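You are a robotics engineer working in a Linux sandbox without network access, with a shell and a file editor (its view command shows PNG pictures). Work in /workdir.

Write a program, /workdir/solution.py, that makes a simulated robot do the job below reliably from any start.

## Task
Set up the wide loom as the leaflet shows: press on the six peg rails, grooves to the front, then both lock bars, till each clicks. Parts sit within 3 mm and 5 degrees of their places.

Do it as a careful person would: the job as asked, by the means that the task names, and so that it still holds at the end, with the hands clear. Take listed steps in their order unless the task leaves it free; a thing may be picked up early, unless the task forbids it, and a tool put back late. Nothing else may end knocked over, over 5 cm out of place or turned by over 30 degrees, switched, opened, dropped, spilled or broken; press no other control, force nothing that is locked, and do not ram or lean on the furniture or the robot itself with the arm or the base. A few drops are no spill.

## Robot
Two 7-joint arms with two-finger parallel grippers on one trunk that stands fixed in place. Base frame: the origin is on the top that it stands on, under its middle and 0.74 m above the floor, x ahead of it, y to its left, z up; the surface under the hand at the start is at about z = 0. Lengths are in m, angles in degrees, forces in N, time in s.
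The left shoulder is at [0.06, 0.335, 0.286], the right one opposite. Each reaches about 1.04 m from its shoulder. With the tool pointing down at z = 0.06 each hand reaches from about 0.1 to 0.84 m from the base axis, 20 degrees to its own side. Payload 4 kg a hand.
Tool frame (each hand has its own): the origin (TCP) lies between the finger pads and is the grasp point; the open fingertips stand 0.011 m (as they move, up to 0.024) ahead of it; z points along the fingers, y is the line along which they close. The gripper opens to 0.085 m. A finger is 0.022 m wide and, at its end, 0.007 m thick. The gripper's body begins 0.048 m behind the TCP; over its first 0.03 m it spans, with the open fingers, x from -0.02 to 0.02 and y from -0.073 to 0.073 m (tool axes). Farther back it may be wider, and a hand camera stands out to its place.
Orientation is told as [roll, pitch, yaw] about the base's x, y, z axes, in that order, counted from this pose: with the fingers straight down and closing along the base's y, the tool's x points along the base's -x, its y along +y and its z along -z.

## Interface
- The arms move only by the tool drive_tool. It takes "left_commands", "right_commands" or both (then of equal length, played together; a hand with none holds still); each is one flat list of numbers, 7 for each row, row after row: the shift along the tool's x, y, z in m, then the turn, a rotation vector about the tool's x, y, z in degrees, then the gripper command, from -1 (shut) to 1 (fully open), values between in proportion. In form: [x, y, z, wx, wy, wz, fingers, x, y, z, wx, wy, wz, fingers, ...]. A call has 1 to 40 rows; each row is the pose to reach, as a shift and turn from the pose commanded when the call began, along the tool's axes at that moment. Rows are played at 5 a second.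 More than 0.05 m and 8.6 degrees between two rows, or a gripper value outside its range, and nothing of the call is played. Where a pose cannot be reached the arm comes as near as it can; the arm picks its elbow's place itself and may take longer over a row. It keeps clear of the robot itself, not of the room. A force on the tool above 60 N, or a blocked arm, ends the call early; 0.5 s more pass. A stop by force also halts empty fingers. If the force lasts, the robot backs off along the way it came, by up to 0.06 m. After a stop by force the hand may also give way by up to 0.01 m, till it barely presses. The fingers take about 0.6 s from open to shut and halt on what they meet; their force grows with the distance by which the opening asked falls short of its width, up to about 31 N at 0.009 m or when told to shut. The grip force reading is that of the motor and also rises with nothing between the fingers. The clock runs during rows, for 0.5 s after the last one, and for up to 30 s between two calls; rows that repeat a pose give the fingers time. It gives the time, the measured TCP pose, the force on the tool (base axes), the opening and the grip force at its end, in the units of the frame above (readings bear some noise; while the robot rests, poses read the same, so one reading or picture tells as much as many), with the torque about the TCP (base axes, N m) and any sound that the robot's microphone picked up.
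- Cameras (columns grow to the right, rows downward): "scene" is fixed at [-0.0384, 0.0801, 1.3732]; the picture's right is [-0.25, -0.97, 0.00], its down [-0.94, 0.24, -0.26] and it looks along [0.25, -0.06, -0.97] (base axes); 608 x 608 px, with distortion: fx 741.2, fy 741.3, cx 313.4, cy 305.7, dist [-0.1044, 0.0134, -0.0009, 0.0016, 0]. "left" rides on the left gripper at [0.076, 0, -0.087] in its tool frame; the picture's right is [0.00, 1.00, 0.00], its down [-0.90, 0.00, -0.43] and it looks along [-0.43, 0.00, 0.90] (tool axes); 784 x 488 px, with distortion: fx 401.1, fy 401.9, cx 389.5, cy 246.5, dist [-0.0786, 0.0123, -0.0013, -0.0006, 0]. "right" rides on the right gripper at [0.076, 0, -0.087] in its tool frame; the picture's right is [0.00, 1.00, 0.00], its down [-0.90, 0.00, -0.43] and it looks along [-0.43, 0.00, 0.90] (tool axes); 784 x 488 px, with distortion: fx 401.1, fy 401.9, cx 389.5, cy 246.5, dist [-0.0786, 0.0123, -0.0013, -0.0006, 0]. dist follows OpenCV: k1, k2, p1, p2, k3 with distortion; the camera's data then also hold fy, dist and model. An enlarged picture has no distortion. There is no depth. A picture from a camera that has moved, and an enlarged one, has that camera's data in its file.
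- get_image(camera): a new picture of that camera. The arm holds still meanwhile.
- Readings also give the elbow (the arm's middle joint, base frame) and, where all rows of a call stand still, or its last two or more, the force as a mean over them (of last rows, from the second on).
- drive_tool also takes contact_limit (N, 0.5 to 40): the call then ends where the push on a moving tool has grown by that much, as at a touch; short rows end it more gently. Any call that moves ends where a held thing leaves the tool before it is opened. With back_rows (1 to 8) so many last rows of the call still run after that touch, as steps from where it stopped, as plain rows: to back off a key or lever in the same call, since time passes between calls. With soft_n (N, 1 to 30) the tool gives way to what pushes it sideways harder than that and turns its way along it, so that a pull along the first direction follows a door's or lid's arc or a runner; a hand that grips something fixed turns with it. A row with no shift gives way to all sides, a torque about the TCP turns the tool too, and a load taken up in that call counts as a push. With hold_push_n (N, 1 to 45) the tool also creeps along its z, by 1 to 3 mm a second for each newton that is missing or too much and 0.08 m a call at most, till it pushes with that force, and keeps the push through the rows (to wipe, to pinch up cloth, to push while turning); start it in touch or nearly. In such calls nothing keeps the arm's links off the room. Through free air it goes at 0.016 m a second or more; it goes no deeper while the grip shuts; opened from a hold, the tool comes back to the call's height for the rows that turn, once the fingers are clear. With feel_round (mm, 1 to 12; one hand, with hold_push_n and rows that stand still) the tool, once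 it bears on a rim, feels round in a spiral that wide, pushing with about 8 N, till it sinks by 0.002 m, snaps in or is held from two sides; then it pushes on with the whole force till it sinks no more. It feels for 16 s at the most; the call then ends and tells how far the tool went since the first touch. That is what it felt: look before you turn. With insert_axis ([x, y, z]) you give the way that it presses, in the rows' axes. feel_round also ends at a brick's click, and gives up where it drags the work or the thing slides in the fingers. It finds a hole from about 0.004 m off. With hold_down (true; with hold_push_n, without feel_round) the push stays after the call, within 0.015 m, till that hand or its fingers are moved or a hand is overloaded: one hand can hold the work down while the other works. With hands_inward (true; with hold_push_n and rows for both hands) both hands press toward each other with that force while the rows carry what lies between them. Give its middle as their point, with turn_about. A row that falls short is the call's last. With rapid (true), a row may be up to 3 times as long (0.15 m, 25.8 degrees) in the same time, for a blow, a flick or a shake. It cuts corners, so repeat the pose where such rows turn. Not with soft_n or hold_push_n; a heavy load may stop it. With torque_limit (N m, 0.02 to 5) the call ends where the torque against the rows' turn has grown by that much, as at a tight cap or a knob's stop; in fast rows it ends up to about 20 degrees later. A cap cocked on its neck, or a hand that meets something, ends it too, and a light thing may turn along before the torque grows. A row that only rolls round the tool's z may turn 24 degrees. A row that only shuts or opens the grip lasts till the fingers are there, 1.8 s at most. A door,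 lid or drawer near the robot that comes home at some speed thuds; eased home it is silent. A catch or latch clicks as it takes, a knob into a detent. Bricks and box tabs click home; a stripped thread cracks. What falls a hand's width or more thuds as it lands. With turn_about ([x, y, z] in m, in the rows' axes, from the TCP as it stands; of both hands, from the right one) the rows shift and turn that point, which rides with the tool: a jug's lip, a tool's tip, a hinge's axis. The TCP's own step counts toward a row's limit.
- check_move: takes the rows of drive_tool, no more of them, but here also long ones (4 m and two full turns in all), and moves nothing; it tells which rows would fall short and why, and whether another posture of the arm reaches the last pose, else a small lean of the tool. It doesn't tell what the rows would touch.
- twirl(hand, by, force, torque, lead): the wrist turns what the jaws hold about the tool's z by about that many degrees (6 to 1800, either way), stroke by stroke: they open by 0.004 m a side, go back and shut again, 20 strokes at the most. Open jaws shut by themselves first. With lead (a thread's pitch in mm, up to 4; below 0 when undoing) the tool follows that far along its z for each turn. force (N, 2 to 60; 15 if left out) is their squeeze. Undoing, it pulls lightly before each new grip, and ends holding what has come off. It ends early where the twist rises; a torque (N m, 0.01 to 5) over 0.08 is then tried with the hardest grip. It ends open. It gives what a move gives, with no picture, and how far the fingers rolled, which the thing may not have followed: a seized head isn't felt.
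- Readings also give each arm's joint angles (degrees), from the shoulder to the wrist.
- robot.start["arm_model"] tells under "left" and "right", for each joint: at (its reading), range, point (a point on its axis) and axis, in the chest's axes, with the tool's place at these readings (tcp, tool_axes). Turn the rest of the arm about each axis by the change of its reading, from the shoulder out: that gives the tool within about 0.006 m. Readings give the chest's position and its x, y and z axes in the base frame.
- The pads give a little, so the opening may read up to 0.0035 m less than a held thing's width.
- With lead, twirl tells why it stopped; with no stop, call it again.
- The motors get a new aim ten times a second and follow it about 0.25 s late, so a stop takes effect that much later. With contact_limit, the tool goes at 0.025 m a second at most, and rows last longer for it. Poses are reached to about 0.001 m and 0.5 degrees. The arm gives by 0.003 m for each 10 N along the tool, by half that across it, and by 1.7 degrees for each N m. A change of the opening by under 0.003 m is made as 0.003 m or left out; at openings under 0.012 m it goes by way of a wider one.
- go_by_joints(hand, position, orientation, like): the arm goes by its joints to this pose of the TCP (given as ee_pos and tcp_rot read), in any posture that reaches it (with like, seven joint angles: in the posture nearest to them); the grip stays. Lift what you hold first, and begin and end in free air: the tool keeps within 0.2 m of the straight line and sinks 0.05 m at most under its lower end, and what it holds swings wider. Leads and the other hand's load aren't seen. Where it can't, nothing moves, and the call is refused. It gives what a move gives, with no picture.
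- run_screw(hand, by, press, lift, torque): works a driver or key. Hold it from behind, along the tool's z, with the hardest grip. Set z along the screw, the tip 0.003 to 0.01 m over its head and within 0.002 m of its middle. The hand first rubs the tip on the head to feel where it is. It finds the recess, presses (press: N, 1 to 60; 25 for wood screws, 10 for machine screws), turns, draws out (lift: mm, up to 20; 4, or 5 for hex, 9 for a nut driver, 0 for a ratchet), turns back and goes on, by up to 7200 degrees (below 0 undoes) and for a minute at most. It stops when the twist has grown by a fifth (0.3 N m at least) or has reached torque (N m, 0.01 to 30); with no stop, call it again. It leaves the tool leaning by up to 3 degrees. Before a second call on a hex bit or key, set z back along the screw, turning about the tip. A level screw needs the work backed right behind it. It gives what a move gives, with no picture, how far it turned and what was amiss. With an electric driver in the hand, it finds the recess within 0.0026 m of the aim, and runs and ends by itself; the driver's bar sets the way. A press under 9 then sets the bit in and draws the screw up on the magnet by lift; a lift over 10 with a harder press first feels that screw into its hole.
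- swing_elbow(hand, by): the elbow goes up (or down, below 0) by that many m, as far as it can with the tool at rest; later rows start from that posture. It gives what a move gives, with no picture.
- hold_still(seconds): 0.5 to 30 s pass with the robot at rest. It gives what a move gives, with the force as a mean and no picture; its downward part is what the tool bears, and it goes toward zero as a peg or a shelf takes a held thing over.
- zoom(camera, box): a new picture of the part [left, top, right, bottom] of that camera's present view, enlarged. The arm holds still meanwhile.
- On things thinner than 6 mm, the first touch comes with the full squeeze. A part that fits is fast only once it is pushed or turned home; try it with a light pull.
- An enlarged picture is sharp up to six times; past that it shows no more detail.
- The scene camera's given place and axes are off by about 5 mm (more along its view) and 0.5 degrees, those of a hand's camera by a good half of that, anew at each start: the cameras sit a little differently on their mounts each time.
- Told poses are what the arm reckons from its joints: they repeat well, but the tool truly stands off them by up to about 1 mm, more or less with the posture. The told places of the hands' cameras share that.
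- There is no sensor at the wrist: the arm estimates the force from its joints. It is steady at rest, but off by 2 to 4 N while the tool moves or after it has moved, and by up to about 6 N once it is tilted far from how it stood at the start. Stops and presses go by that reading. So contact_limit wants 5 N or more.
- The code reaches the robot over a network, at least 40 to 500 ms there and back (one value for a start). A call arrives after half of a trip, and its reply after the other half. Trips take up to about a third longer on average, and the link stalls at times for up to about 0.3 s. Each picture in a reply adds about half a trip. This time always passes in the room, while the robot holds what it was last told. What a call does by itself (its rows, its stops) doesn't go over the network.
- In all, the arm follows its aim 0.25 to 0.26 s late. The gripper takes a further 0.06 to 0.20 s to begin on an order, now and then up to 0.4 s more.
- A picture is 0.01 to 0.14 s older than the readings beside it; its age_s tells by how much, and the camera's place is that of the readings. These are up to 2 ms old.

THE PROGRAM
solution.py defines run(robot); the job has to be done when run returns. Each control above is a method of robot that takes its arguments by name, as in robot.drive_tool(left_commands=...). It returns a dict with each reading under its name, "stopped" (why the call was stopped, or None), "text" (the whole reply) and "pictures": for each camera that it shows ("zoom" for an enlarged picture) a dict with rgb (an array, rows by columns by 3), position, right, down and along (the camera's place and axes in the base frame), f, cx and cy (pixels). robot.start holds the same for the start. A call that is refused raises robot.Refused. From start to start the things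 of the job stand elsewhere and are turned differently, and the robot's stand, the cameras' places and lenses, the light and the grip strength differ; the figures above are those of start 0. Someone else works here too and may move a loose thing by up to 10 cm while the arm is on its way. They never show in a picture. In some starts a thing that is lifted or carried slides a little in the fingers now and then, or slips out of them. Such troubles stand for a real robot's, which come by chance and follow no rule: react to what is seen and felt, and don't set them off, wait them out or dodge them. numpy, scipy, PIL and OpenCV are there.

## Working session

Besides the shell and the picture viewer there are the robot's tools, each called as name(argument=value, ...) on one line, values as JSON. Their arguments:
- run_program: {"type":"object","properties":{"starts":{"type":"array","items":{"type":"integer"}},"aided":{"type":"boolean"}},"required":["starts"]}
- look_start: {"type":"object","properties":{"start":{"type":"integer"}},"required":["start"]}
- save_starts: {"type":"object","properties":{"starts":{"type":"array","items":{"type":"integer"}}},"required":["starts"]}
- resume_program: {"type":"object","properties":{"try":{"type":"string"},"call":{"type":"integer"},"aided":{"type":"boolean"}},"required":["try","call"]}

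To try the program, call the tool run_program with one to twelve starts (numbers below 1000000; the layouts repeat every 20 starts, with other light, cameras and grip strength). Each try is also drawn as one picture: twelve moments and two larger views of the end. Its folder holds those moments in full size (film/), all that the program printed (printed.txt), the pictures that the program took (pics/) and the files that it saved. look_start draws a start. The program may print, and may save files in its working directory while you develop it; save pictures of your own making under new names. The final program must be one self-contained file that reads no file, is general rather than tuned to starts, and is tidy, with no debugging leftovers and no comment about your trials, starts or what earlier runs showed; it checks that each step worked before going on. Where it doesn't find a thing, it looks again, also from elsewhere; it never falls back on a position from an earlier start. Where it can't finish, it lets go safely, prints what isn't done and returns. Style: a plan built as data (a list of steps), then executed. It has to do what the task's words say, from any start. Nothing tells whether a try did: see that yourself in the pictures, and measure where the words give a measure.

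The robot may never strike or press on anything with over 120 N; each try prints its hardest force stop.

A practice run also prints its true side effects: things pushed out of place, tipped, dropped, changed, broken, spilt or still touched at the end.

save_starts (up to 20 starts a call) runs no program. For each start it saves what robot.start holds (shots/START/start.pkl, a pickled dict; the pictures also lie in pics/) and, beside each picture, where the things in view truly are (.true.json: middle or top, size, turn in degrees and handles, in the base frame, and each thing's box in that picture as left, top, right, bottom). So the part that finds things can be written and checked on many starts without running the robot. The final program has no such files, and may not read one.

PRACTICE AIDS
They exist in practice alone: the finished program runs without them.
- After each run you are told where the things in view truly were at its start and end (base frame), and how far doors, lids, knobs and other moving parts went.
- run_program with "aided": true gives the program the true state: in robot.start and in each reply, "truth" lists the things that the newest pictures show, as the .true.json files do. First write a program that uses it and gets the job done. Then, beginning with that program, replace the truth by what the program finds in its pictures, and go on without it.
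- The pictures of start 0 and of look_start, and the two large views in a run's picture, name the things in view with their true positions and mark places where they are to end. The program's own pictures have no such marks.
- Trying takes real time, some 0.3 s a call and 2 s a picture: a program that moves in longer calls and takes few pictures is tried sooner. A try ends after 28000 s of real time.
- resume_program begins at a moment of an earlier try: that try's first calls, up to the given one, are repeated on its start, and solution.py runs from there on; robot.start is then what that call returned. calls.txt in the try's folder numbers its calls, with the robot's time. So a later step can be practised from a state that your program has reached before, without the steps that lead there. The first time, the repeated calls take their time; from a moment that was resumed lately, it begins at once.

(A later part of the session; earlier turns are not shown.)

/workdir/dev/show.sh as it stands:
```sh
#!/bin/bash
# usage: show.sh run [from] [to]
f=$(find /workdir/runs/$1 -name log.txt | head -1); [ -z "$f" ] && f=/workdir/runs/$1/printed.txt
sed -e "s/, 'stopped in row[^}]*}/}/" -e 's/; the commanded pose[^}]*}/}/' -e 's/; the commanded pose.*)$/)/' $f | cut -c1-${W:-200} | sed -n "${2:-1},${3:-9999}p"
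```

run_program(starts=[5,7,8,11,14,16])

```text
start 5: the program ran to its end; ended at 618 s after 341 calls; force stops 0; side effects: none; picture: runs/022_start5/film.png
truly, at the start (base frame, m): wide loom plate middle [0.268, 0.176, 0.017], turned -93.0 degrees; pink peg rail middle [0.264, 0.377, 0.019], turned -83.0 degrees; blue peg rail middle [0.248, 0.506, 0.019], turned -83.0 degrees; pink peg rail middle [0.279, -0.074, 0.019], turned -90.0 degrees; blue peg rail middle [0.256, 0.441, 0.019], turned -83.0 degrees; pink peg rail middle [0.279, -0.009, 0.019], turned -90.0 degrees; blue peg rail middle [0.278, -0.139, 0.019], turned -90.0 degrees; purple lock bar middle [0.388, 0.457, 0.021], turned -83.0 degrees; purple lock bar middle [0.412, -0.075, 0.021], turned -90.0 degrees; right rail board middle [0.307, -0.074, 0.004], turned -90.0 degrees; left rail board middle [0.283, 0.445, 0.004], turned -83.0 degrees; wide loom leaflet middle [0.558, 0.253, 0.133], turned -88.0 degrees; yellow tie-dyed t-shirt middle [0.256, 0.721, 0.034], its own corners (two of the hem, then the upper outer ends) [[0.336, 0.729, 0.002], [0.264, 0.718, 0.001], [0.207, 0.819, 0.001], [0.311, 0.645, 0.001]], the middle of its top edge [0.168, 0.745, 0.008], 20% lying open
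truly, at the end (base frame, m): wide loom plate middle [0.268, 0.177, 0.017], turned -93.0 degrees; pink peg rail middle [0.266, 0.132, 0.027], turned -93.0 degrees; blue peg rail middle [0.27, 0.222, 0.027], turned -93.0 degrees; pink peg rail middle [0.269, 0.192, 0.027], turned -93.0 degrees; blue peg rail middle [0.268, 0.162, 0.027], turned -93.0 degrees; pink peg rail middle [0.272, 0.252, 0.027], turned -93.0 degrees; blue peg rail middle [0.265, 0.102, 0.027], turned -93.0 degrees; purple lock bar middle [0.351, 0.173, 0.033], turned -93.0 degrees; purple lock bar middle [0.185, 0.181, 0.033], turned -93.0 degrees; yellow tie-dyed t-shirt middle [0.256, 0.721, 0.034], its own corners (two of the hem, then the upper outer ends) [[0.336, 0.729, 0.002], [0.264, 0.718, 0.001], [0.207, 0.819, 0.001], [0.311, 0.645, 0.001]], the middle of its top edge [0.168, 0.745, 0.008], 20% lying open; left rail board middle [0.283, 0.445, 0.004], turned -83.0 degrees; right rail board middle [0.307, -0.074, 0.004], turned -90.0 degrees
press on the pink rail in lane 3: TEST DROP of pink
moving a pink part to a better place
press on the blue rail in lane 6: TEST DROP of blue
press on the back lock bar: TEST DROP of purple
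The loom is set up.
cpu 25.6 elbow [-0.35, 0.4531]

start 7: the program ran to its end; ended at 671 s after 334 calls; force stops 0; side effects: none; picture: runs/022_start7/film.png
truly, at the start (base frame, m): wide loom plate middle [0.296, 0.082, 0.017], turned -94.0 degrees; pink peg rail middle [0.292, 0.272, 0.019], turned -95.0 degrees; blue peg rail middle [0.303, 0.402, 0.019], turned -95.0 degrees; pink peg rail middle [0.317, -0.18, 0.019], turned -90.0 degrees; blue peg rail middle [0.297, 0.337, 0.019], turned -95.0 degrees; pink peg rail middle [0.317, -0.115, 0.019], turned -90.0 degrees; blue peg rail middle [0.317, -0.245, 0.019], turned -90.0 degrees; purple lock bar middle [0.43, 0.326, 0.021], turned -95.0 degrees; purple lock bar middle [0.45, -0.18, 0.021], turned -90.0 degrees; wide loom leaflet middle [0.605, 0.143, 0.133], turned -91.0 degrees; right rail board middle [0.345, -0.18, 0.004], turned -90.0 degrees; left rail board middle [0.325, 0.335, 0.004], turned -95.0 degrees
truly, at the end (base frame, m): wide loom plate middle [0.296, 0.082, 0.017], turned -94.0 degrees; pink peg rail middle [0.301, 0.157, 0.027], turned -94.0 degrees; blue peg rail middle [0.299, 0.127, 0.027], turned -94.0 degrees; pink peg rail middle [0.293, 0.037, 0.027], turned -93.0 degrees; blue peg rail middle [0.295, 0.067, 0.027], turned -94.0 degrees; pink peg rail middle [0.297, 0.097, 0.027], turned -93.0 degrees; blue peg rail middle [0.291, 0.007, 0.027], turned -94.0 degrees; purple lock bar middle [0.213, 0.087, 0.033], turned 86.0 degrees; purple lock bar middle [0.379, 0.077, 0.033], turned -94.0 degrees; yellow tie-dyed t-shirt middle [0.306, 0.621, 0.034], its own corners (two of the hem, then the upper outer ends) [[0.385, 0.629, 0.002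], [0.314, 0.618, 0.001], [0.257, 0.719, 0.001], [0.36, 0.545, 0.001]], the middle of its top edge [0.218, 0.645, 0.008], 20% lying open; right rail board middle [0.345, -0.18, 0.004], turned -90.0 degrees; left rail board middle [0.325, 0.335, 0.004], turned -95.0 degrees
press on the pink rail in lane 1: TEST DROP of pink
press on the blue rail in lane 2: TEST DROP of blue
standing up a blue part
The loom is set up.
cpu 22.4 elbow [-0.4309, 0.4532]

start 8: the program ran to its end; ended at 2107 s after 997 calls; force stops 0; side effects: wl rail0 is still touched; picture: runs/022_start8/film.png
truly, at the start (base frame, m): wide loom plate middle [0.312, 0.176, 0.017], turned -92.0 degrees; pink peg rail middle [0.25, 0.358, 0.019], turned -92.0 degrees; blue peg rail middle [0.254, 0.488, 0.019], turned -92.0 degrees; pink peg rail middle [0.278, -0.123, 0.019], turned -84.0 degrees; blue peg rail middle [0.252, 0.423, 0.019], turned -92.0 degrees; pink peg rail middle [0.271, -0.058, 0.019], turned -84.0 degrees; blue peg rail middle [0.286, -0.188, 0.019], turned -84.0 degrees; purple lock bar middle [0.385, 0.419, 0.021], turned -92.0 degrees; purple lock bar middle [0.41, -0.108, 0.021], turned -84.0 degrees; right rail board middle [0.306, -0.12, 0.004], turned -84.0 degrees; wide loom leaflet middle [0.57, 0.175, 0.133], turned -90.0 degrees; yellow tie-dyed t-shirt middle [0.256, 0.721, 0.034], its own corners (two of the hem, then the upper outer ends) [[0.335, 0.729, 0.002], [0.264, 0.718, 0.001], [0.207, 0.819, 0.001], [0.31, 0.645, 0.001]], the middle of its top edge [0.168, 0.745, 0.008], 20% lying open; left rail board middle [0.28, 0.422, 0.004], turned -92.0 degrees
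truly, at the end (base frame, m): wide loom plate middle [0.312, 0.177, 0.017], turned -92.0 degrees; pink peg rail middle [0.27, 0.539, 0.191], turned 133.0 degrees; blue peg rail middle [0.254, 0.488, 0.019], turned -92.0 degrees; pink peg rail middle [0.312, 0.192, 0.027], turned -92.0 degrees; blue peg rail middle [0.25, 0.423, 0.019], turned -92.0 degrees; pink peg rail middle [0.314, 0.252, 0.027], turned -92.0 degrees; blue peg rail middle [0.286, -0.188, 0.019], turned -83.0 degrees; purple lock bar middle [0.385, 0.419, 0.021], turned -92.0 degrees; purple lock bar middle [0.41, -0.108, 0.021], turned -83.0 degrees; yellow tie-dyed t-shirt middle [0.256, 0.721, 0.034], its own corners (two of the hem, then the upper outer ends) [[0.335, 0.729, 0.002], [0.264, 0.718, 0.001], [0.207, 0.819, 0.001], [0.31, 0.645, 0.001]], the middle of its top edge [0.168, 0.745, 0.008], 20% lying open; left rail board middle [0.28, 0.422, 0.004], turned -92.0 degrees; right rail board middle [0.306, -0.12, 0.004], turned -83.0 degrees
press on the pink rail in lane 1: TEST DROP of pink
standing up a pink part
press on the pink rail in lane 1: TEST DROP of pink
press on the pink rail in lane 1: TEST DROP of pink
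standing up a pink part
press on the pink rail in lane 1: the fingers met something on the way down
moving a pink part to a better place
press on the pink rail in lane 1: the left arm was stopped in row 15 (left hand): the held thing left the tool; the commanded pose is now the measured one
press on the pink rail in lane 3: a pink part is not under the hand as expected
press on the pink rail in lane 5: no loose pink part is to be seen
press on the pink rail in lane 5: no loose pink part is to be seen
press on the pink rail in lane 5: no loose pink part is to be seen
press on the pink rail in lane 5: no loose pink part is to be seen
press on the pink rail in lane 5: no loose pink part is to be seen
press on the pink rail in lane 5: no loose pink part is to be seen
press on the pink rail in lane 5: no loose pink part is to be seen
press on the pink rail in lane 5: no loose pink part is to be seen
press on the pink rail in lane 5: no loose pink part is to be seen
press on the pink rail in lane 5: no loose pink part is to be seen
press on the pink rail in lane 5: no loose pink part is to be seen
press on the pink rail in lane 5: no loose pink part is to be seen
Not done: press on the pink rail in lane 5; press on the blue rail in lane 2; press on the blue rail in lane 4; press on the blue rail in lane 6; make sure that the rails
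cpu 448.2 elbow [-0.3402, 0.4841]

start 11: the program ran to its end; ended at 754 s after 390 calls; force stops 0; side effects: none; picture: runs/022_start11/film.png
truly, at the start (base frame, m): wide loom plate middle [0.241, 0.13, 0.017], turned -93.0 degrees; pink peg rail middle [0.264, 0.33, 0.019], turned -88.0 degrees; blue peg rail middle [0.259, 0.46, 0.019], turned -88.0 degrees; pink peg rail middle [0.276, -0.131, 0.019], turned -83.0 degrees; blue peg rail middle [0.262, 0.395, 0.019], turned -88.0 degrees; pink peg rail middle [0.268, -0.066, 0.019], turned -83.0 degrees; blue peg rail middle [0.283, -0.196, 0.019], turned -83.0 degrees; purple lock bar middle [0.395, 0.399, 0.021], turned -88.0 degrees; purple lock bar middle [0.408, -0.116, 0.021], turned -83.0 degrees; wide loom leaflet middle [0.568, 0.054, 0.133], turned -91.0 degrees; right rail board middle [0.303, -0.128, 0.004], turned -83.0 degrees; left rail board middle [0.29, 0.396, 0.004], turned -88.0 degrees; yellow tie-dyed t-shirt middle [0.256, 0.671, 0.034], its own corners (two of the hem, then the upper outer ends) [[0.335, 0.679, 0.002], [0.264, 0.668, 0.001], [0.207, 0.769, 0.001], [0.31, 0.595, 0.001]], the middle of its top edge [0.168, 0.695, 0.008], 20% lying open
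truly, at the end (base frame, m): wide loom plate middle [0.241, 0.129, 0.017], turned -93.0 degrees; pink peg rail middle [0.238, 0.084, 0.027], turned -93.0 degrees; blue peg rail middle [0.244, 0.174, 0.027], turned -94.0 degrees; pink peg rail middle [0.242, 0.144, 0.027], turned -93.0 degrees; blue peg rail middle [0.24, 0.114, 0.027], turned -93.0 degrees; pink peg rail middle [0.246, 0.204, 0.027], turned -93.0 degrees; blue peg rail middle [0.237, 0.054, 0.027], turned -93.0 degrees; purple lock bar middle [0.324, 0.124, 0.033], turned 87.0 degrees; purple lock bar middle [0.158, 0.134, 0.033], turned -93.0 degrees; yellow tie-dyed t-shirt middle [0.256, 0.671, 0.034], its own corners (two of the hem, then the upper outer ends) [[0.335, 0.679, 0.002], [0.264, 0.668, 0.001], [0.207, 0.769, 0.001], [0.31, 0.595, 0.001]], the middle of its top edge [0.168, 0.695, 0.008], 20% lying open; right rail board middle [0.303, -0.128, 0.004], turned -83.0 degrees; left rail board middle [0.29, 0.396, 0.004], turned -88.0 degrees
press on the pink rail in lane 1: TEST DROP of pink
press on the pink rail in lane 3: TEST DROP of pink
moving a pink part to a better place
press on the pink rail in lane 3: TEST DROP of pink
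moving a pink part to a better place
standing up a pink part
The loom is set up.
cpu 31.0 elbow [-0.367, 0.414]

start 14: the program ran to its end; ended at 812 s after 381 calls; force stops 0; side effects: none; picture: runs/022_start14/film.png
truly, at the start (base frame, m): wide loom plate middle [0.246, 0.019, 0.017], turned -82.0 degrees; pink peg rail middle [0.24, 0.215, 0.019], turned -90.0 degrees; blue peg rail middle [0.239, 0.345, 0.019], turned -90.0 degrees; pink peg rail middle [0.272, -0.249, 0.019], turned -88.0 degrees; blue peg rail middle [0.24, 0.28, 0.019], turned -90.0 degrees; pink peg rail middle [0.27, -0.184, 0.019], turned -88.0 degrees; blue peg rail middle [0.274, -0.314, 0.019], turned -88.0 degrees; purple lock bar middle [0.373, 0.28, 0.021], turned -90.0 degrees; purple lock bar middle [0.405, -0.245, 0.021], turned -88.0 degrees; wide loom leaflet middle [0.556, 0.043, 0.133], turned -92.0 degrees; right rail board middle [0.3, -0.249, 0.004], turned -88.0 degrees; left rail board middle [0.268, 0.28, 0.004], turned -90.0 degrees
truly, at the end (base frame, m): wide loom plate middle [0.246, 0.02, 0.017], turned -82.0 degrees; pink peg rail middle [0.236, 0.094, 0.027], turned -82.0 degrees; blue peg rail middle [0.24, 0.064, 0.027], turned -82.0 degrees; pink peg rail middle [0.253, -0.025, 0.027], turned -82.0 degrees; blue peg rail middle [0.249, 0.005, 0.027], turned -81.0 degrees; pink peg rail middle [0.244, 0.034, 0.027], turned -82.0 degrees; blue peg rail middle [0.257, -0.055, 0.027], turned -82.0 degrees; purple lock bar middle [0.329, 0.032, 0.033], turned -82.0 degrees; purple lock bar middle [0.164, 0.008, 0.033], turned -82.0 degrees; yellow tie-dyed t-shirt middle [0.256, 0.571, 0.034], its own corners (two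 of the hem, then the upper outer ends) [[0.336, 0.579, 0.002], [0.264, 0.568, 0.001], [0.207, 0.669, 0.001], [0.311, 0.495, 0.001]], the middle of its top edge [0.168, 0.595, 0.008], 20% lying open; right rail board middle [0.3, -0.249, 0.004], turned -88.0 degrees
press on the blue rail in lane 4: TEST DROP of blue
press on the back lock bar: TEST DROP of purple
standing up a purple part
press on the back lock bar: TEST DROP of purple
The loom is set up.
cpu 29.6 elbow [-0.4071, 0.39]

start 16: the program ran to its end; ended at 1066 s after 475 calls; force stops 0; side effects: none; picture: runs/022_start16/film.png
truly, at the start (base frame, m): wide loom plate middle [0.326, 0.162, 0.017], turned -179.0 degrees; pink peg rail middle [0.291, 0.37, 0.019], turned -93.0 degrees; blue peg rail middle [0.299, 0.499, 0.019], turned -93.0 degrees; pink peg rail middle [0.332, -0.128, 0.019], turned -81.0 degrees; blue peg rail middle [0.295, 0.434, 0.019], turned -93.0 degrees; pink peg rail middle [0.322, -0.064, 0.019], turned -81.0 degrees; blue peg rail middle [0.341, -0.192, 0.019], turned -81.0 degrees; purple lock bar middle [0.428, 0.427, 0.021], turned -93.0 degrees; purple lock bar middle [0.463, -0.108, 0.021], turned -81.0 degrees; left rail board middle [0.323, 0.433, 0.004], turned -93.0 degrees; right rail board middle [0.359, -0.124, 0.004], turned -81.0 degrees; yellow tie-dyed t-shirt middle [0.306, 0.721, 0.034], its own corners (two of the hem, then the upper outer ends) [[0.385, 0.729, 0.002], [0.314, 0.718, 0.001], [0.257, 0.819, 0.001], [0.36, 0.645, 0.001]], the middle of its top edge [0.218, 0.745, 0.008], 20% lying open; wide loom leaflet middle [0.596, 0.237, 0.133], turned -93.0 degrees
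truly, at the end (base frame, m): wide loom plate middle [0.326, 0.162, 0.017], turned -179.0 degrees; pink peg rail middle [0.341, 0.162, 0.027], turned -179.0 degrees; blue peg rail middle [0.371, 0.163, 0.027], turned -179.0 degrees; pink peg rail middle [0.401, 0.163, 0.027], turned -179.0 degrees; blue peg rail middle [0.311, 0.161, 0.027], turned -179.0 degrees; pink peg rail middle [0.281, 0.161, 0.027], turned -179.0 degrees; blue peg rail middle [0.251, 0.16, 0.027], turned -179.0 degrees; purple lock bar middle [0.324, 0.245, 0.033], turned -179.0 degrees; purple lock bar middle [0.328, 0.079, 0.033], turned -179.0 degrees; yellow tie-dyed t-shirt middle [0.306, 0.721, 0.034], its own corners (two of the hem, then the upper outer ends) [[0.385, 0.729, 0.002], [0.314, 0.718, 0.001], [0.257, 0.819, 0.001], [0.36, 0.645, 0.001]], the middle of its top edge [0.218, 0.745, 0.008], 20% lying open; right rail board middle [0.359, -0.124, 0.004], turned -81.0 degrees; left rail board middle [0.323, 0.433, 0.004], turned -93.0 degrees
press on the pink rail in lane 1: the fingers met something on the way down
press on the pink rail in lane 1: a pink part is no longer where it was
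press on the pink rail in lane 1: TEST DROP of pink
press on the pink rail in lane 3: TEST DROP of pink
standing up a pink part
press on the pink rail in lane 3: TEST DROP of pink
standing up a pink part
press on the pink rail in lane 3: the fingers met something on the way down
moving a pink part to a better place
standing up a pink part
press on the blue rail in lane 4: the blue part slipped out of the fingers
standing up a blue part
press on the blue rail in lane 4: the blue part slipped out of the fingers
standing up a blue part
press on the blue rail in lane 4: the blue part slipped out of the fingers
The loom is set up.
cpu 38.1 elbow [-0.3742, 0.394]
```

```bash
cd /workdir && W=220 dev/show.sh 022_start8 | grep -v -E " press |straighten|sighting" | sed -n 14,80p; echo =====; W=220 dev/show.sh 022_start16 | grep -v -E " press |straighten|sighting|line up| load " | sed -n 14,100p
```

```text
  66#38 new blue [m0.95 q0.28 n149] <251.8 485.4 5.3|y-91.8 p-0.3 r-0.5>
  66#38 board [m0.76 q2.38 n320] <280.6 420.5 7.8|y-91.6 p-0.0 r-0.0>
  71#41 examining [m0.91 q0.34 n384] <-0.8 1.0 0.1|y-0.2 p-0.2 r0.0>
  73#43 examining [m0.73 q0.66 n765] <0.3 -0.3 -0.5|y0.2 p0.2 r0.5>
  73#43 examined pink 2 118 <249.3 356.6 8.0|y-91.8 p0.0 r0.0>
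  76#45 pick left [m0.98 q0.16 n300] <0.2 -0.1 0.0|y-0.0 p0.0 r0.0> <0.0 23.8 27.2|y-90.0 p0.0 r166.0> 0.012 0.84 0.9867
  81#48 grip 0.012 [0.0006, 0.0002, 0.0002] [1.4, -1.5, 1.8]
  86#51 DROPPED pink <296.6 276.4 105.3|y-91.9 p-0.0 r-0.1>
press on the pink rail in lane 1: TEST DROP of pink
  87#53 plate [m0.78 q0.59 n643] <310.8 175.2 16.2|y-91.5 p-0.0 r0.1>
  87#53 new pink [m0.83 q0.51 n269] <278.0 297.1 18.9|y-112.7 p4.2 r-99.3>
  90#55 examining [m0.77 q0.63 n475] <1.4 0.9 0.0|y-0.2 p0.1 r-3.9>
  92#57 examining [m0.63 q0.88 n883] <-0.1 -0.1 0.0|y0.2 p-0.1 r0.8>
  92#57 examined pink 2 0 <278.7 297.1 20.1|y-112.7 p4.2 r-102.5>
standing up a pink part
  96#59 pick left [m0.72 q0.78 n492] <-0.1 -0.3 -0.3|y-0.0 p0.0 r0.0> <18.6 50.0 29.2|y-0.0 p0.0 r-90.0> 0.028 0.5 4.714
  102#62 grip 0.0276 [0.0003, -0.0001, 0.0] [0.1, 1.9, 1.0]
  111#66 DROPPED pink <390.8 -57.5 96.2|y118.6 p4.2 r-40.5>
press on the pink rail in lane 1: TEST DROP of pink
  114#68 plate None None
  130#75 plate None None
  134#77 plate None None
  140#80 plate [m0.81 q0.53 n477] <310.4 175.2 16.2|y-91.6 p0.0 r-0.0>
  145#82 plate None None
  151#84 plate [m0.76 q0.65 n443] <310.8 174.9 15.8|y-91.6 p0.0 r0.0>
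  151#84 new blue [m0.53 q1.17 n160] <253.7 422.1 11.4|y-91.7 p0.3 r14.9>
  158#87 plate None None
  163#90 plate [m0.67 q0.86 n302] <312.0 176.3 16.7|y-91.5 p-0.0 r0.1>
  163#90 new blue [m0.84 q0.44 n180] <252.5 485.8 5.8|y-91.8 p-0.3 r-0.2>
  171#93 plate [m0.77 q0.62 n476] <310.1 175.3 16.1|y-91.6 p0.0 r0.0>
  177#95 plate None None
  187#99 plate [m0.85 q0.44 n182] <310.8 175.0 15.8|y-91.5 p0.0 r-0.0>
  202#105 plate None None
  208#108 plate None None
  208#108 new blue [m0.75 q0.71 n141] <248.1 415.0 -2.1|y-93.8 p-2.9 r1.1>
  215#111 examining [m0.94 q0.24 n379] <0.9 -2.2 -0.3|y-0.1 p-0.2 r0.2>
  225#116 examining [m0.78 q0.62 n776] <-0.6 1.3 1.2|y0.1 p0.2 r-1.0>
  225#116 examined pink 2 120 <271.2 -58.6 8.0|y-83.4 p0.0 r0.0>
  227#118 pick right [m1.00 q0.04 n308] <-0.1 0.2 -0.0|y-0.1 p0.0 r-0.0> <0.0 18.0 25.3|y-90.0 p0.0 r180.0> 0.012 0 0.6196
  232#121 grip 0.012 [-0.0004, 0.0004, 0.0004] [0.5, 0.6, 1.8]
  238#124 DROPPED pink <288.1 64.9 105.2|y-87.0 p-0.1 r0.0>
press on the pink rail in lane 1: TEST DROP of pink
  239#126 plate [m0.80 q0.54 n580] <312.0 176.6 16.1|y-91.6 p0.1 r-0.0>
  239#126 new pink [m0.85 q0.56 n333] <293.0 -8.9 6.2|y-82.4 p0.0 r-90.6>
  245#130 plate None None
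  249#132 plate None None
  256#135 plate [m0.77 q0.58 n494] <310.2 175.2 16.1|y-91.5 p0.0 r-0.0>
  260#137 plate [m0.60 q1.00 n393] <309.9 175.3 16.0|y-91.6 p0.2 r0.0>
  267#139 plate [m0.76 q0.65 n435] <310.8 174.9 15.7|y-91.5 p0.0 r0.0>
  267#139 new blue [m0.63 q0.96 n159] <255.8 419.7 19.8|y-92.3 p1.9 r-163.8>
  274#142 plate None None
  278#145 plate [m0.67 q0.86 n290] <311.9 176.3 17.0|y-91.5 p-0.0 r0.1>
  278#145 new blue [m0.81 q0.50 n181] <252.4 485.9 6.2|y-91.8 p-0.1 r-0.1>
  287#148 plate [m0.78 q0.60 n477] <310.1 175.1 15.9|y-91.6 p0.0 r0.0>
  292#150 plate None None
  299#152 plate [m0.83 q0.49 n182] <310.6 174.8 15.9|y-91.6 p0.0 r-0.0>
  309#156 plate None None
  315#159 plate None None
  315#159 new blue [m0.78 q0.56 n147] <251.2 420.4 6.1|y-92.3 p-0.8 r-2.3>
  322#162 examining [m0.97 q0.23 n453] <-0.4 -1.8 -1.2|y0.0 p0.2 r0.4>
  331#167 examining [m0.62 q0.86 n945] <1.3 1.7 0.6|y0.1 p-0.1 r-0.2>
  331#167 examined pink 2 0 <292.8 -9.5 6.0|y-82.3 p0.0 r-90.0>
standing up a pink part
  340#172 pick right [m0.98 q0.25 n450] <-0.0 0.5 1.0|y-0.0 p-0.1 r0.0> <16.0 -40.0 29.2|y-0.0 p0.0 r-90.0> 0.048 0 1.898
  346#175 grip 0.0477 [-0.0003, -0.0002, 0.0003] [-0.2, 0.9, 1.4]
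  372#186 plate [m0.69 q0.83 n330] <310.7 175.0 15.9|y-91.7 p-0.0 r0.0>
  372#186 new pink [m0.95 q0.21 n245] <247.8 347.7 8.3|y-92.1 p-0.0 r0.1>
=====
  83#38 new blue [m0.90 q0.51 n151] <299.3 502.4 17.8|y-93.2 p-0.3 r161.2>
  83#38 board [m0.94 q1.55 n341] <323.5 435.4 7.9|y-93.3 p0.1 r0.0>
  90#41 examining [m0.92 q0.31 n375] <0.3 -0.4 -0.1|y-0.0 p-0.0 r0.3>
  94#43 examining [m0.88 q0.49 n754] <-0.1 -0.1 0.2|y0.1 p0.1 r0.4>
  94#43 examined pink 2 135 <331.4 -128.1 8.0|y-81.3 p0.0 r0.0>
  97#45 pick right [m1.00 q0.04 n302] <0.2 -0.4 -0.0|y0.0 p0.0 r0.0> <0.0 18.0 25.3|y-90.0 p0.0 r180.0> 0.012 0 1.238
  102#47 REPLY right {'stopped': "stopped in row 6 (right hand): the force on the tool changed by as much as was asked} [0.3486, -0.1262, 0.0485] [29.5, 32.3, -7.4, 123.0, 8.9, 25.4, -35.2]
press on the pink rail in lane 1: the fingers met something on the way down
  106#50 examining [m0.07 q2.13 n498] <-1.5 1.0 19.4|y-3.5 p-1.1 r90.8>
press on the pink rail in lane 1: a pink part is no longer where it was
  109#52 plate [m0.85 q0.56 n283] <324.8 162.4 15.8|y-178.2 p0.0 r0.0>
  109#52 new pink [m0.90 q0.28 n237] <359.9 -152.0 12.1|y-83.0 p-1.2 r-2.1>
  112#54 examining [m0.90 q0.36 n351] <0.0 -12.0 -5.1|y-0.2 p1.0 r2.5>
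  115#56 examining [m0.89 q0.42 n727] <-0.4 0.1 0.6|y0.2 p0.2 r0.2>
  115#56 examined pink 2 115 <347.9 -153.4 8.0|y-83.0 p0.0 r0.0>
  118#58 pick right [m1.00 q0.03 n302] <0.3 -0.4 -0.0|y0.0 p0.0 r0.0> <0.0 18.0 25.3|y-90.0 p0.0 r180.0> 0.012 0 1.226
  125#61 grip 0.0121 [0.0003, 0.0002, -0.0001] [-0.7, -2.6, 2.0]
  132#64 DROPPED pink <379.9 70.3 104.5|y-148.9 p0.3 r-0.1>
press on the pink rail in lane 1: TEST DROP of pink
  134#66 plate [m0.75 q0.63 n326] <325.4 161.6 16.2|y-178.5 p0.0 r0.0>
  134#66 new pink [m0.89 q0.36 n195] <380.2 69.7 14.8|y-151.3 p1.1 r-0.2>
  147#70 examining [m0.91 q0.36 n370] <-1.3 -2.0 -0.5|y-0.3 p-0.3 r-0.2>
  151#72 examining [m0.88 q0.40 n751] <-0.3 -0.0 0.5|y0.2 p0.3 r0.4>
  151#72 examined pink 2 152 <380.9 72.5 16.0|y-151.7 p0.0 r0.0>
  154#74 pick left [m0.84 q0.75 n312] <0.3 -0.3 0.0|y0.1 p-0.0 r0.0> <0.0 18.0 25.3|y-90.0 p0.0 r180.0> 0.012 0 0.2225
  161#77 grip 0.0121 [-0.0004, -0.0003, 0.0001] [-0.1, -0.2, 1.0]
  165#80 plate [m0.84 q0.47 n586] <326.0 164.1 16.5|y-178.6 p0.0 r0.0>
  170#82 plate [m0.85 q0.46 n513] <326.0 164.0 16.4|y-178.7 p0.0 r0.0>
pink rail in lane 1: clicked home
  199#94 examining [m0.92 q0.37 n378] <0.8 0.5 0.1|y-0.2 p-0.2 r0.1>
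  203#96 examining [m0.86 q0.51 n759] <-0.3 -0.0 0.4|y0.2 p0.3 r0.3>
  203#96 examined pink 2 124 <292.0 371.3 8.0|y-93.2 p0.0 r0.0>
  206#98 pick left [m1.00 q0.05 n298] <0.0 -0.8 -0.0|y-0.1 p0.0 r0.0> <0.0 20.9 26.5|y-90.0 p0.0 r173.0> 0.012 0.42 0.6203
  213#101 grip 0.0121 [-0.0002, 0.0, 0.0001] [1.5, 0.0, 1.1]
  220#104 DROPPED pink <326.5 219.5 104.6|y-157.2 p0.2 r0.0>
press on the pink rail in lane 3: TEST DROP of pink
  222#106 plate [m0.82 q0.58 n698] <326.2 164.0 16.1|y-178.6 p0.0 r-0.0>
  222#106 new pink [m0.95 q0.32 n347] <320.4 218.1 22.1|y-158.7 p-0.3 r84.3>
  225#108 examining [m0.99 q0.27 n498] <0.4 0.6 0.9|y-0.2 p0.1 r-9.1>
  228#110 examining [m0.98 q0.32 n960] <-0.4 0.1 -0.2|y0.2 p-0.0 r0.2>
  228#110 examined pink 2 0 <320.2 217.8 22.0|y-158.8 p0.0 r81.1>
standing up a pink part
  250#118 pick right [m0.93 q0.37 n394] <0.2 2.3 1.5|y-0.0 p-0.1 r0.1> <-16.0 40.0 29.2|y180.0 p0.0 r-90.0> 0.048 0 3.328
  257#121 grip 0.0476 [0.0003, -0.0004, 0.0005] [-1.1, -2.2, 2.8]
  267#125 DROPPED pink <314.0 361.5 103.8|y87.4 p-6.6 r32.9>
press on the pink rail in lane 3: TEST DROP of pink
  282#131 plate [m0.84 q0.53 n279] <326.4 162.5 15.8|y-178.6 p0.0 r-0.0>
  282#131 new pink [m0.92 q0.38 n349] <315.7 388.8 11.7|y-91.3 p-0.1 r-89.5>
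  287#133 examining [m0.88 q0.48 n473] <1.3 -0.2 0.1|y-1.4 p0.7 r-4.1>
  290#135 examining [m0.79 q0.74 n947] <-1.0 -0.1 -0.2|y1.3 p-0.6 r4.3>
  290#135 examined pink 2 0 <316.2 389.1 14.0|y-91.2 p0.0 r-90.0>
standing up a pink part
  295#137 pick left [m0.80 q0.76 n431] <-0.1 0.2 -0.1|y-0.1 p0.1 r-0.1> <16.0 40.0 29.2|y-0.0 p0.0 r-90.0> 0.048 0 2.186
  300#139 REPLY left {'stopped': "stopped in row 8 (left hand): the force on the tool changed by as much as was asked} [0.3574, 0.4177, 0.0371] [-12.8, 30.9, 5.1, 132.0, -8.9, 17.3, -63.1]
press on the pink rail in lane 3: the fingers met something on the way down
  306#142 examining [m0.87 q0.50 n474] <0.8 -0.2 -0.1|y-1.1 p0.5 r-3.4>
  309#144 examining [m0.77 q0.78 n955] <-0.3 0.1 0.1|y1.0 p-0.5 r3.6>
  309#144 examined pink 2 0 <316.3 389.0 14.0|y-91.2 p0.0 r-90.0>
moving a pink part to a better place
  314#146 pick left [m0.89 q0.44 n356] <-0.1 0.5 -0.2|y-0.1 p-0.1 r-0.0> <26.8 80.0 4.5|y90.0 p-90.0 r0.0> 0.009 2.104 6.539
  320#149 grip 0.009 [0.0002, -0.0002, 0.0004] [1.0, -0.6, 0.2]
  355#162 plate [m0.86 q0.48 n399] <324.8 162.2 16.0|y-178.3 p0.0 r-0.0>
  355#162 new pink [m0.92 q0.31 n323] <329.8 -115.0 13.9|y-80.1 p-0.1 r90.4>
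  358#164 examining [m0.94 q0.26 n474] <0.6 0.3 0.2|y-0.2 p0.2 r-0.9>
  362#166 examining [m0.92 q0.45 n952] <-0.5 -0.1 -0.2|y0.2 p-0.2 r0.3>
  362#166 examined pink 2 0 <330.0 -115.0 14.0|y-80.1 p0.0 r90.0>
standing up a pink part
  367#168 pick right [m0.92 q0.36 n432] <0.0 -0.2 0.2|y-0.0 p-0.1 r0.0> <-16.0 40.0 29.2|y180.0 p0.0 r-90.0> 0.048 0 2.125
  374#171 grip 0.0476 [0.0008, 0.0, 0.0007] [-0.4, -0.9, 5.9]
  409#184 plate [m0.84 q0.47 n336] <325.7 164.0 15.5|y-178.7 p-0.0 r-0.0>
  409#184 new pink [m0.96 q0.26 n244] <293.7 370.0 9.0|y-92.6 p0.7 r-0.2>
  409#184 new blue [m0.91 q0.37 n129] <294.0 502.9 -0.6|y-93.2 p-1.6 r-0.2>
  413#186 examining [m0.91 q0.51 n378] <-0.9 0.4 2.2|y0.8 p1.5 r-1.1>
  416#188 examining [m0.82 q0.65 n752] <1.2 -1.2 -2.4|y-0.8 p-1.3 r1.2>
  416#188 examined pink 2 -180 <294.1 369.4 8.0|y87.1 p0.0 r0.0>
  420#190 pick left [m1.00 q0.04 n299] <-0.3 0.3 0.0|y-0.0 p-0.0 r-0.0> <0.0 -20.9 26.5|y90.0 p0.0 r173.0> 0.012 0.42 0.9977
  427#193 grip 0.0121 [0.0005, 0.0003, 0.0004] [-0.3, -0.7, 1.4]
  433#196 plate [m0.89 q0.36 n865] <326.1 164.0 15.9|y-178.6 p-0.0 r-0.1>
  438#198 plate [m0.89 q0.41 n880] <326.4 163.6 16.1|y-178.7 p-0.1 r-0.1>
pink rail in lane 3: clicked home
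  465#209 examining [m0.93 q0.32 n377] <-1.9 0.5 -0.5|y-0.4 p-0.3 r0.4>
  477#214 examining [m0.81 q0.63 n748] <0.8 -0.9 -1.4|y0.3 p0.5 r0.4>
  477#214 examined pink 2 103 <321.3 -62.8 8.0|y-81.4 p0.0 r0.0>
  489#219 pick left [m1.00 q0.06 n304] <-1.3 1.2 -0.0|y0.1 p0.0 r0.0> <0.0 18.0 25.3|y-90.0 p0.0 r180.0> 0.012 0 0.753
  496#222 grip 0.0121 [-0.0005, -0.0, -0.0006] [0.5, 0.3, -0.5]
  502#225 plate [m0.91 q0.39 n1052] <326.0 163.9 16.0|y-178.6 p-0.0 r-0.1>
  508#227 plate [m0.88 q0.59 n984] <325.9 164.2 16.5|y-178.5 p-0.2 r-0.1>
```

View /workdir/runs/022_start8/film.png

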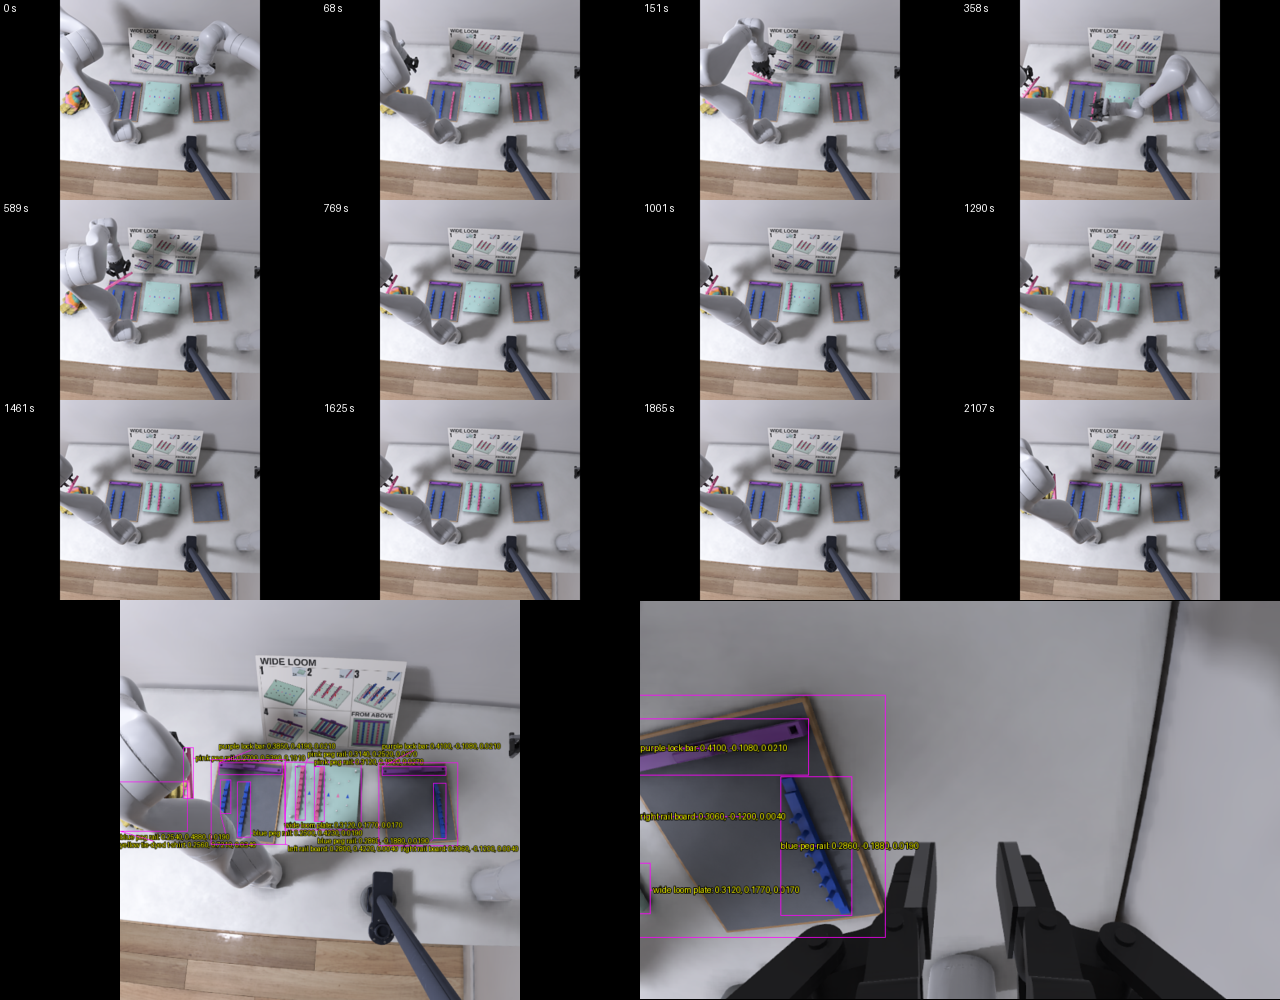

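resume_program(try="022_start8", call=68, aided=true)

```text
start 8: the program ran to its end; ended at 131 s after 18 calls; force stops 0; side effects: wl rail0 is still touched; picture: runs/023_start8/film.png
truly, at the start (base frame, m): wide loom plate middle [0.312, 0.176, 0.017], turned -92.0 degrees; pink peg rail middle [0.25, 0.358, 0.019], turned -92.0 degrees; blue peg rail middle [0.254, 0.488, 0.019], turned -92.0 degrees; pink peg rail middle [0.278, -0.123, 0.019], turned -84.0 degrees; blue peg rail middle [0.252, 0.423, 0.019], turned -92.0 degrees; pink peg rail middle [0.271, -0.058, 0.019], turned -84.0 degrees; blue peg rail middle [0.286, -0.188, 0.019], turned -84.0 degrees; purple lock bar middle [0.385, 0.419, 0.021], turned -92.0 degrees; purple lock bar middle [0.41, -0.108, 0.021], turned -84.0 degrees; right rail board middle [0.306, -0.12, 0.004], turned -84.0 degrees; wide loom leaflet middle [0.57, 0.175, 0.133], turned -90.0 degrees; yellow tie-dyed t-shirt middle [0.256, 0.721, 0.034], its own corners (two of the hem, then the upper outer ends) [[0.335, 0.729, 0.002], [0.264, 0.718, 0.001], [0.207, 0.819, 0.001], [0.31, 0.645, 0.001]], the middle of its top edge [0.168, 0.745, 0.008], 20% lying open; left rail board middle [0.28, 0.422, 0.004], turned -92.0 degrees
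truly, at the end (base frame, m): wide loom plate middle [0.312, 0.176, 0.017], turned -92.0 degrees; pink peg rail middle [0.268, 0.374, 0.122], turned 11.0 degrees; blue peg rail middle [0.254, 0.488, 0.019], turned -92.0 degrees; pink peg rail middle [0.278, -0.123, 0.019], turned -84.0 degrees; blue peg rail middle [0.252, 0.423, 0.019], turned -92.0 degrees; pink peg rail middle [0.271, -0.058, 0.019], turned -84.0 degrees; blue peg rail middle [0.286, -0.188, 0.019], turned -84.0 degrees; purple lock bar middle [0.385, 0.419, 0.021], turned -92.0 degrees; purple lock bar middle [0.41, -0.108, 0.021], turned -84.0 degrees; left rail board middle [0.28, 0.422, 0.004], turned -92.0 degrees; right rail board middle [0.306, -0.12, 0.004], turned -84.0 degrees; wide loom leaflet middle [0.572, 0.176, 0.133], turned -89.0 degrees; yellow tie-dyed t-shirt middle [0.256, 0.721, 0.034], its own corners (two of the hem, then the upper outer ends) [[0.335, 0.729, 0.002], [0.264, 0.718, 0.001], [0.207, 0.819, 0.001], [0.31, 0.645, 0.001]], the middle of its top edge [0.168, 0.745, 0.008], 20% lying open
start 0.0276 [ 0.397 -0.069  0.18 ] {((0.415, -0.041, 0.159), 88)}
over 0.0276 [0.258 0.357 0.143] {((0.287, 0.374, 0.121), 89), ((0.288, 0.374, 0.121), 89)}
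low 0.0276 [0.262 0.358 0.091] {((0.291, 0.374, 0.068), 88)}
open 0.0699 [0.262 0.358 0.091] {((0.268, 0.374, 0.072), 88)}
shaken 0.0699 [0.261 0.358 0.091] {((0.268, 0.374, 0.073), 88)}
up 0.0699 [0.261 0.358 0.14 ] {((0.268, 0.374, 0.122), 88)}
```

```bash
cd /workdir && ls runs/023_start8/pics | grep png; python3 - <<'EOF'
import cv2,glob,numpy as np
f=sorted(glob.glob('runs/023_start8/pics/*left.png'))
g=sorted(glob.glob('runs/022_start8/pics/*left.png'))
ims=[cv2.imread(x) for x in (f[1],f[-1])]
cv2.imwrite('v/a.png', np.hstack(ims))
EOF
```

```text
087_left.png
088_left.png
089_left.png
090_scene.png
092_left.png
093_scene.png
096_left.png
097_scene.png
099_left.png
100_scene.png
102_left.png
103_scene.png
105_left.png
106_scene.png
```

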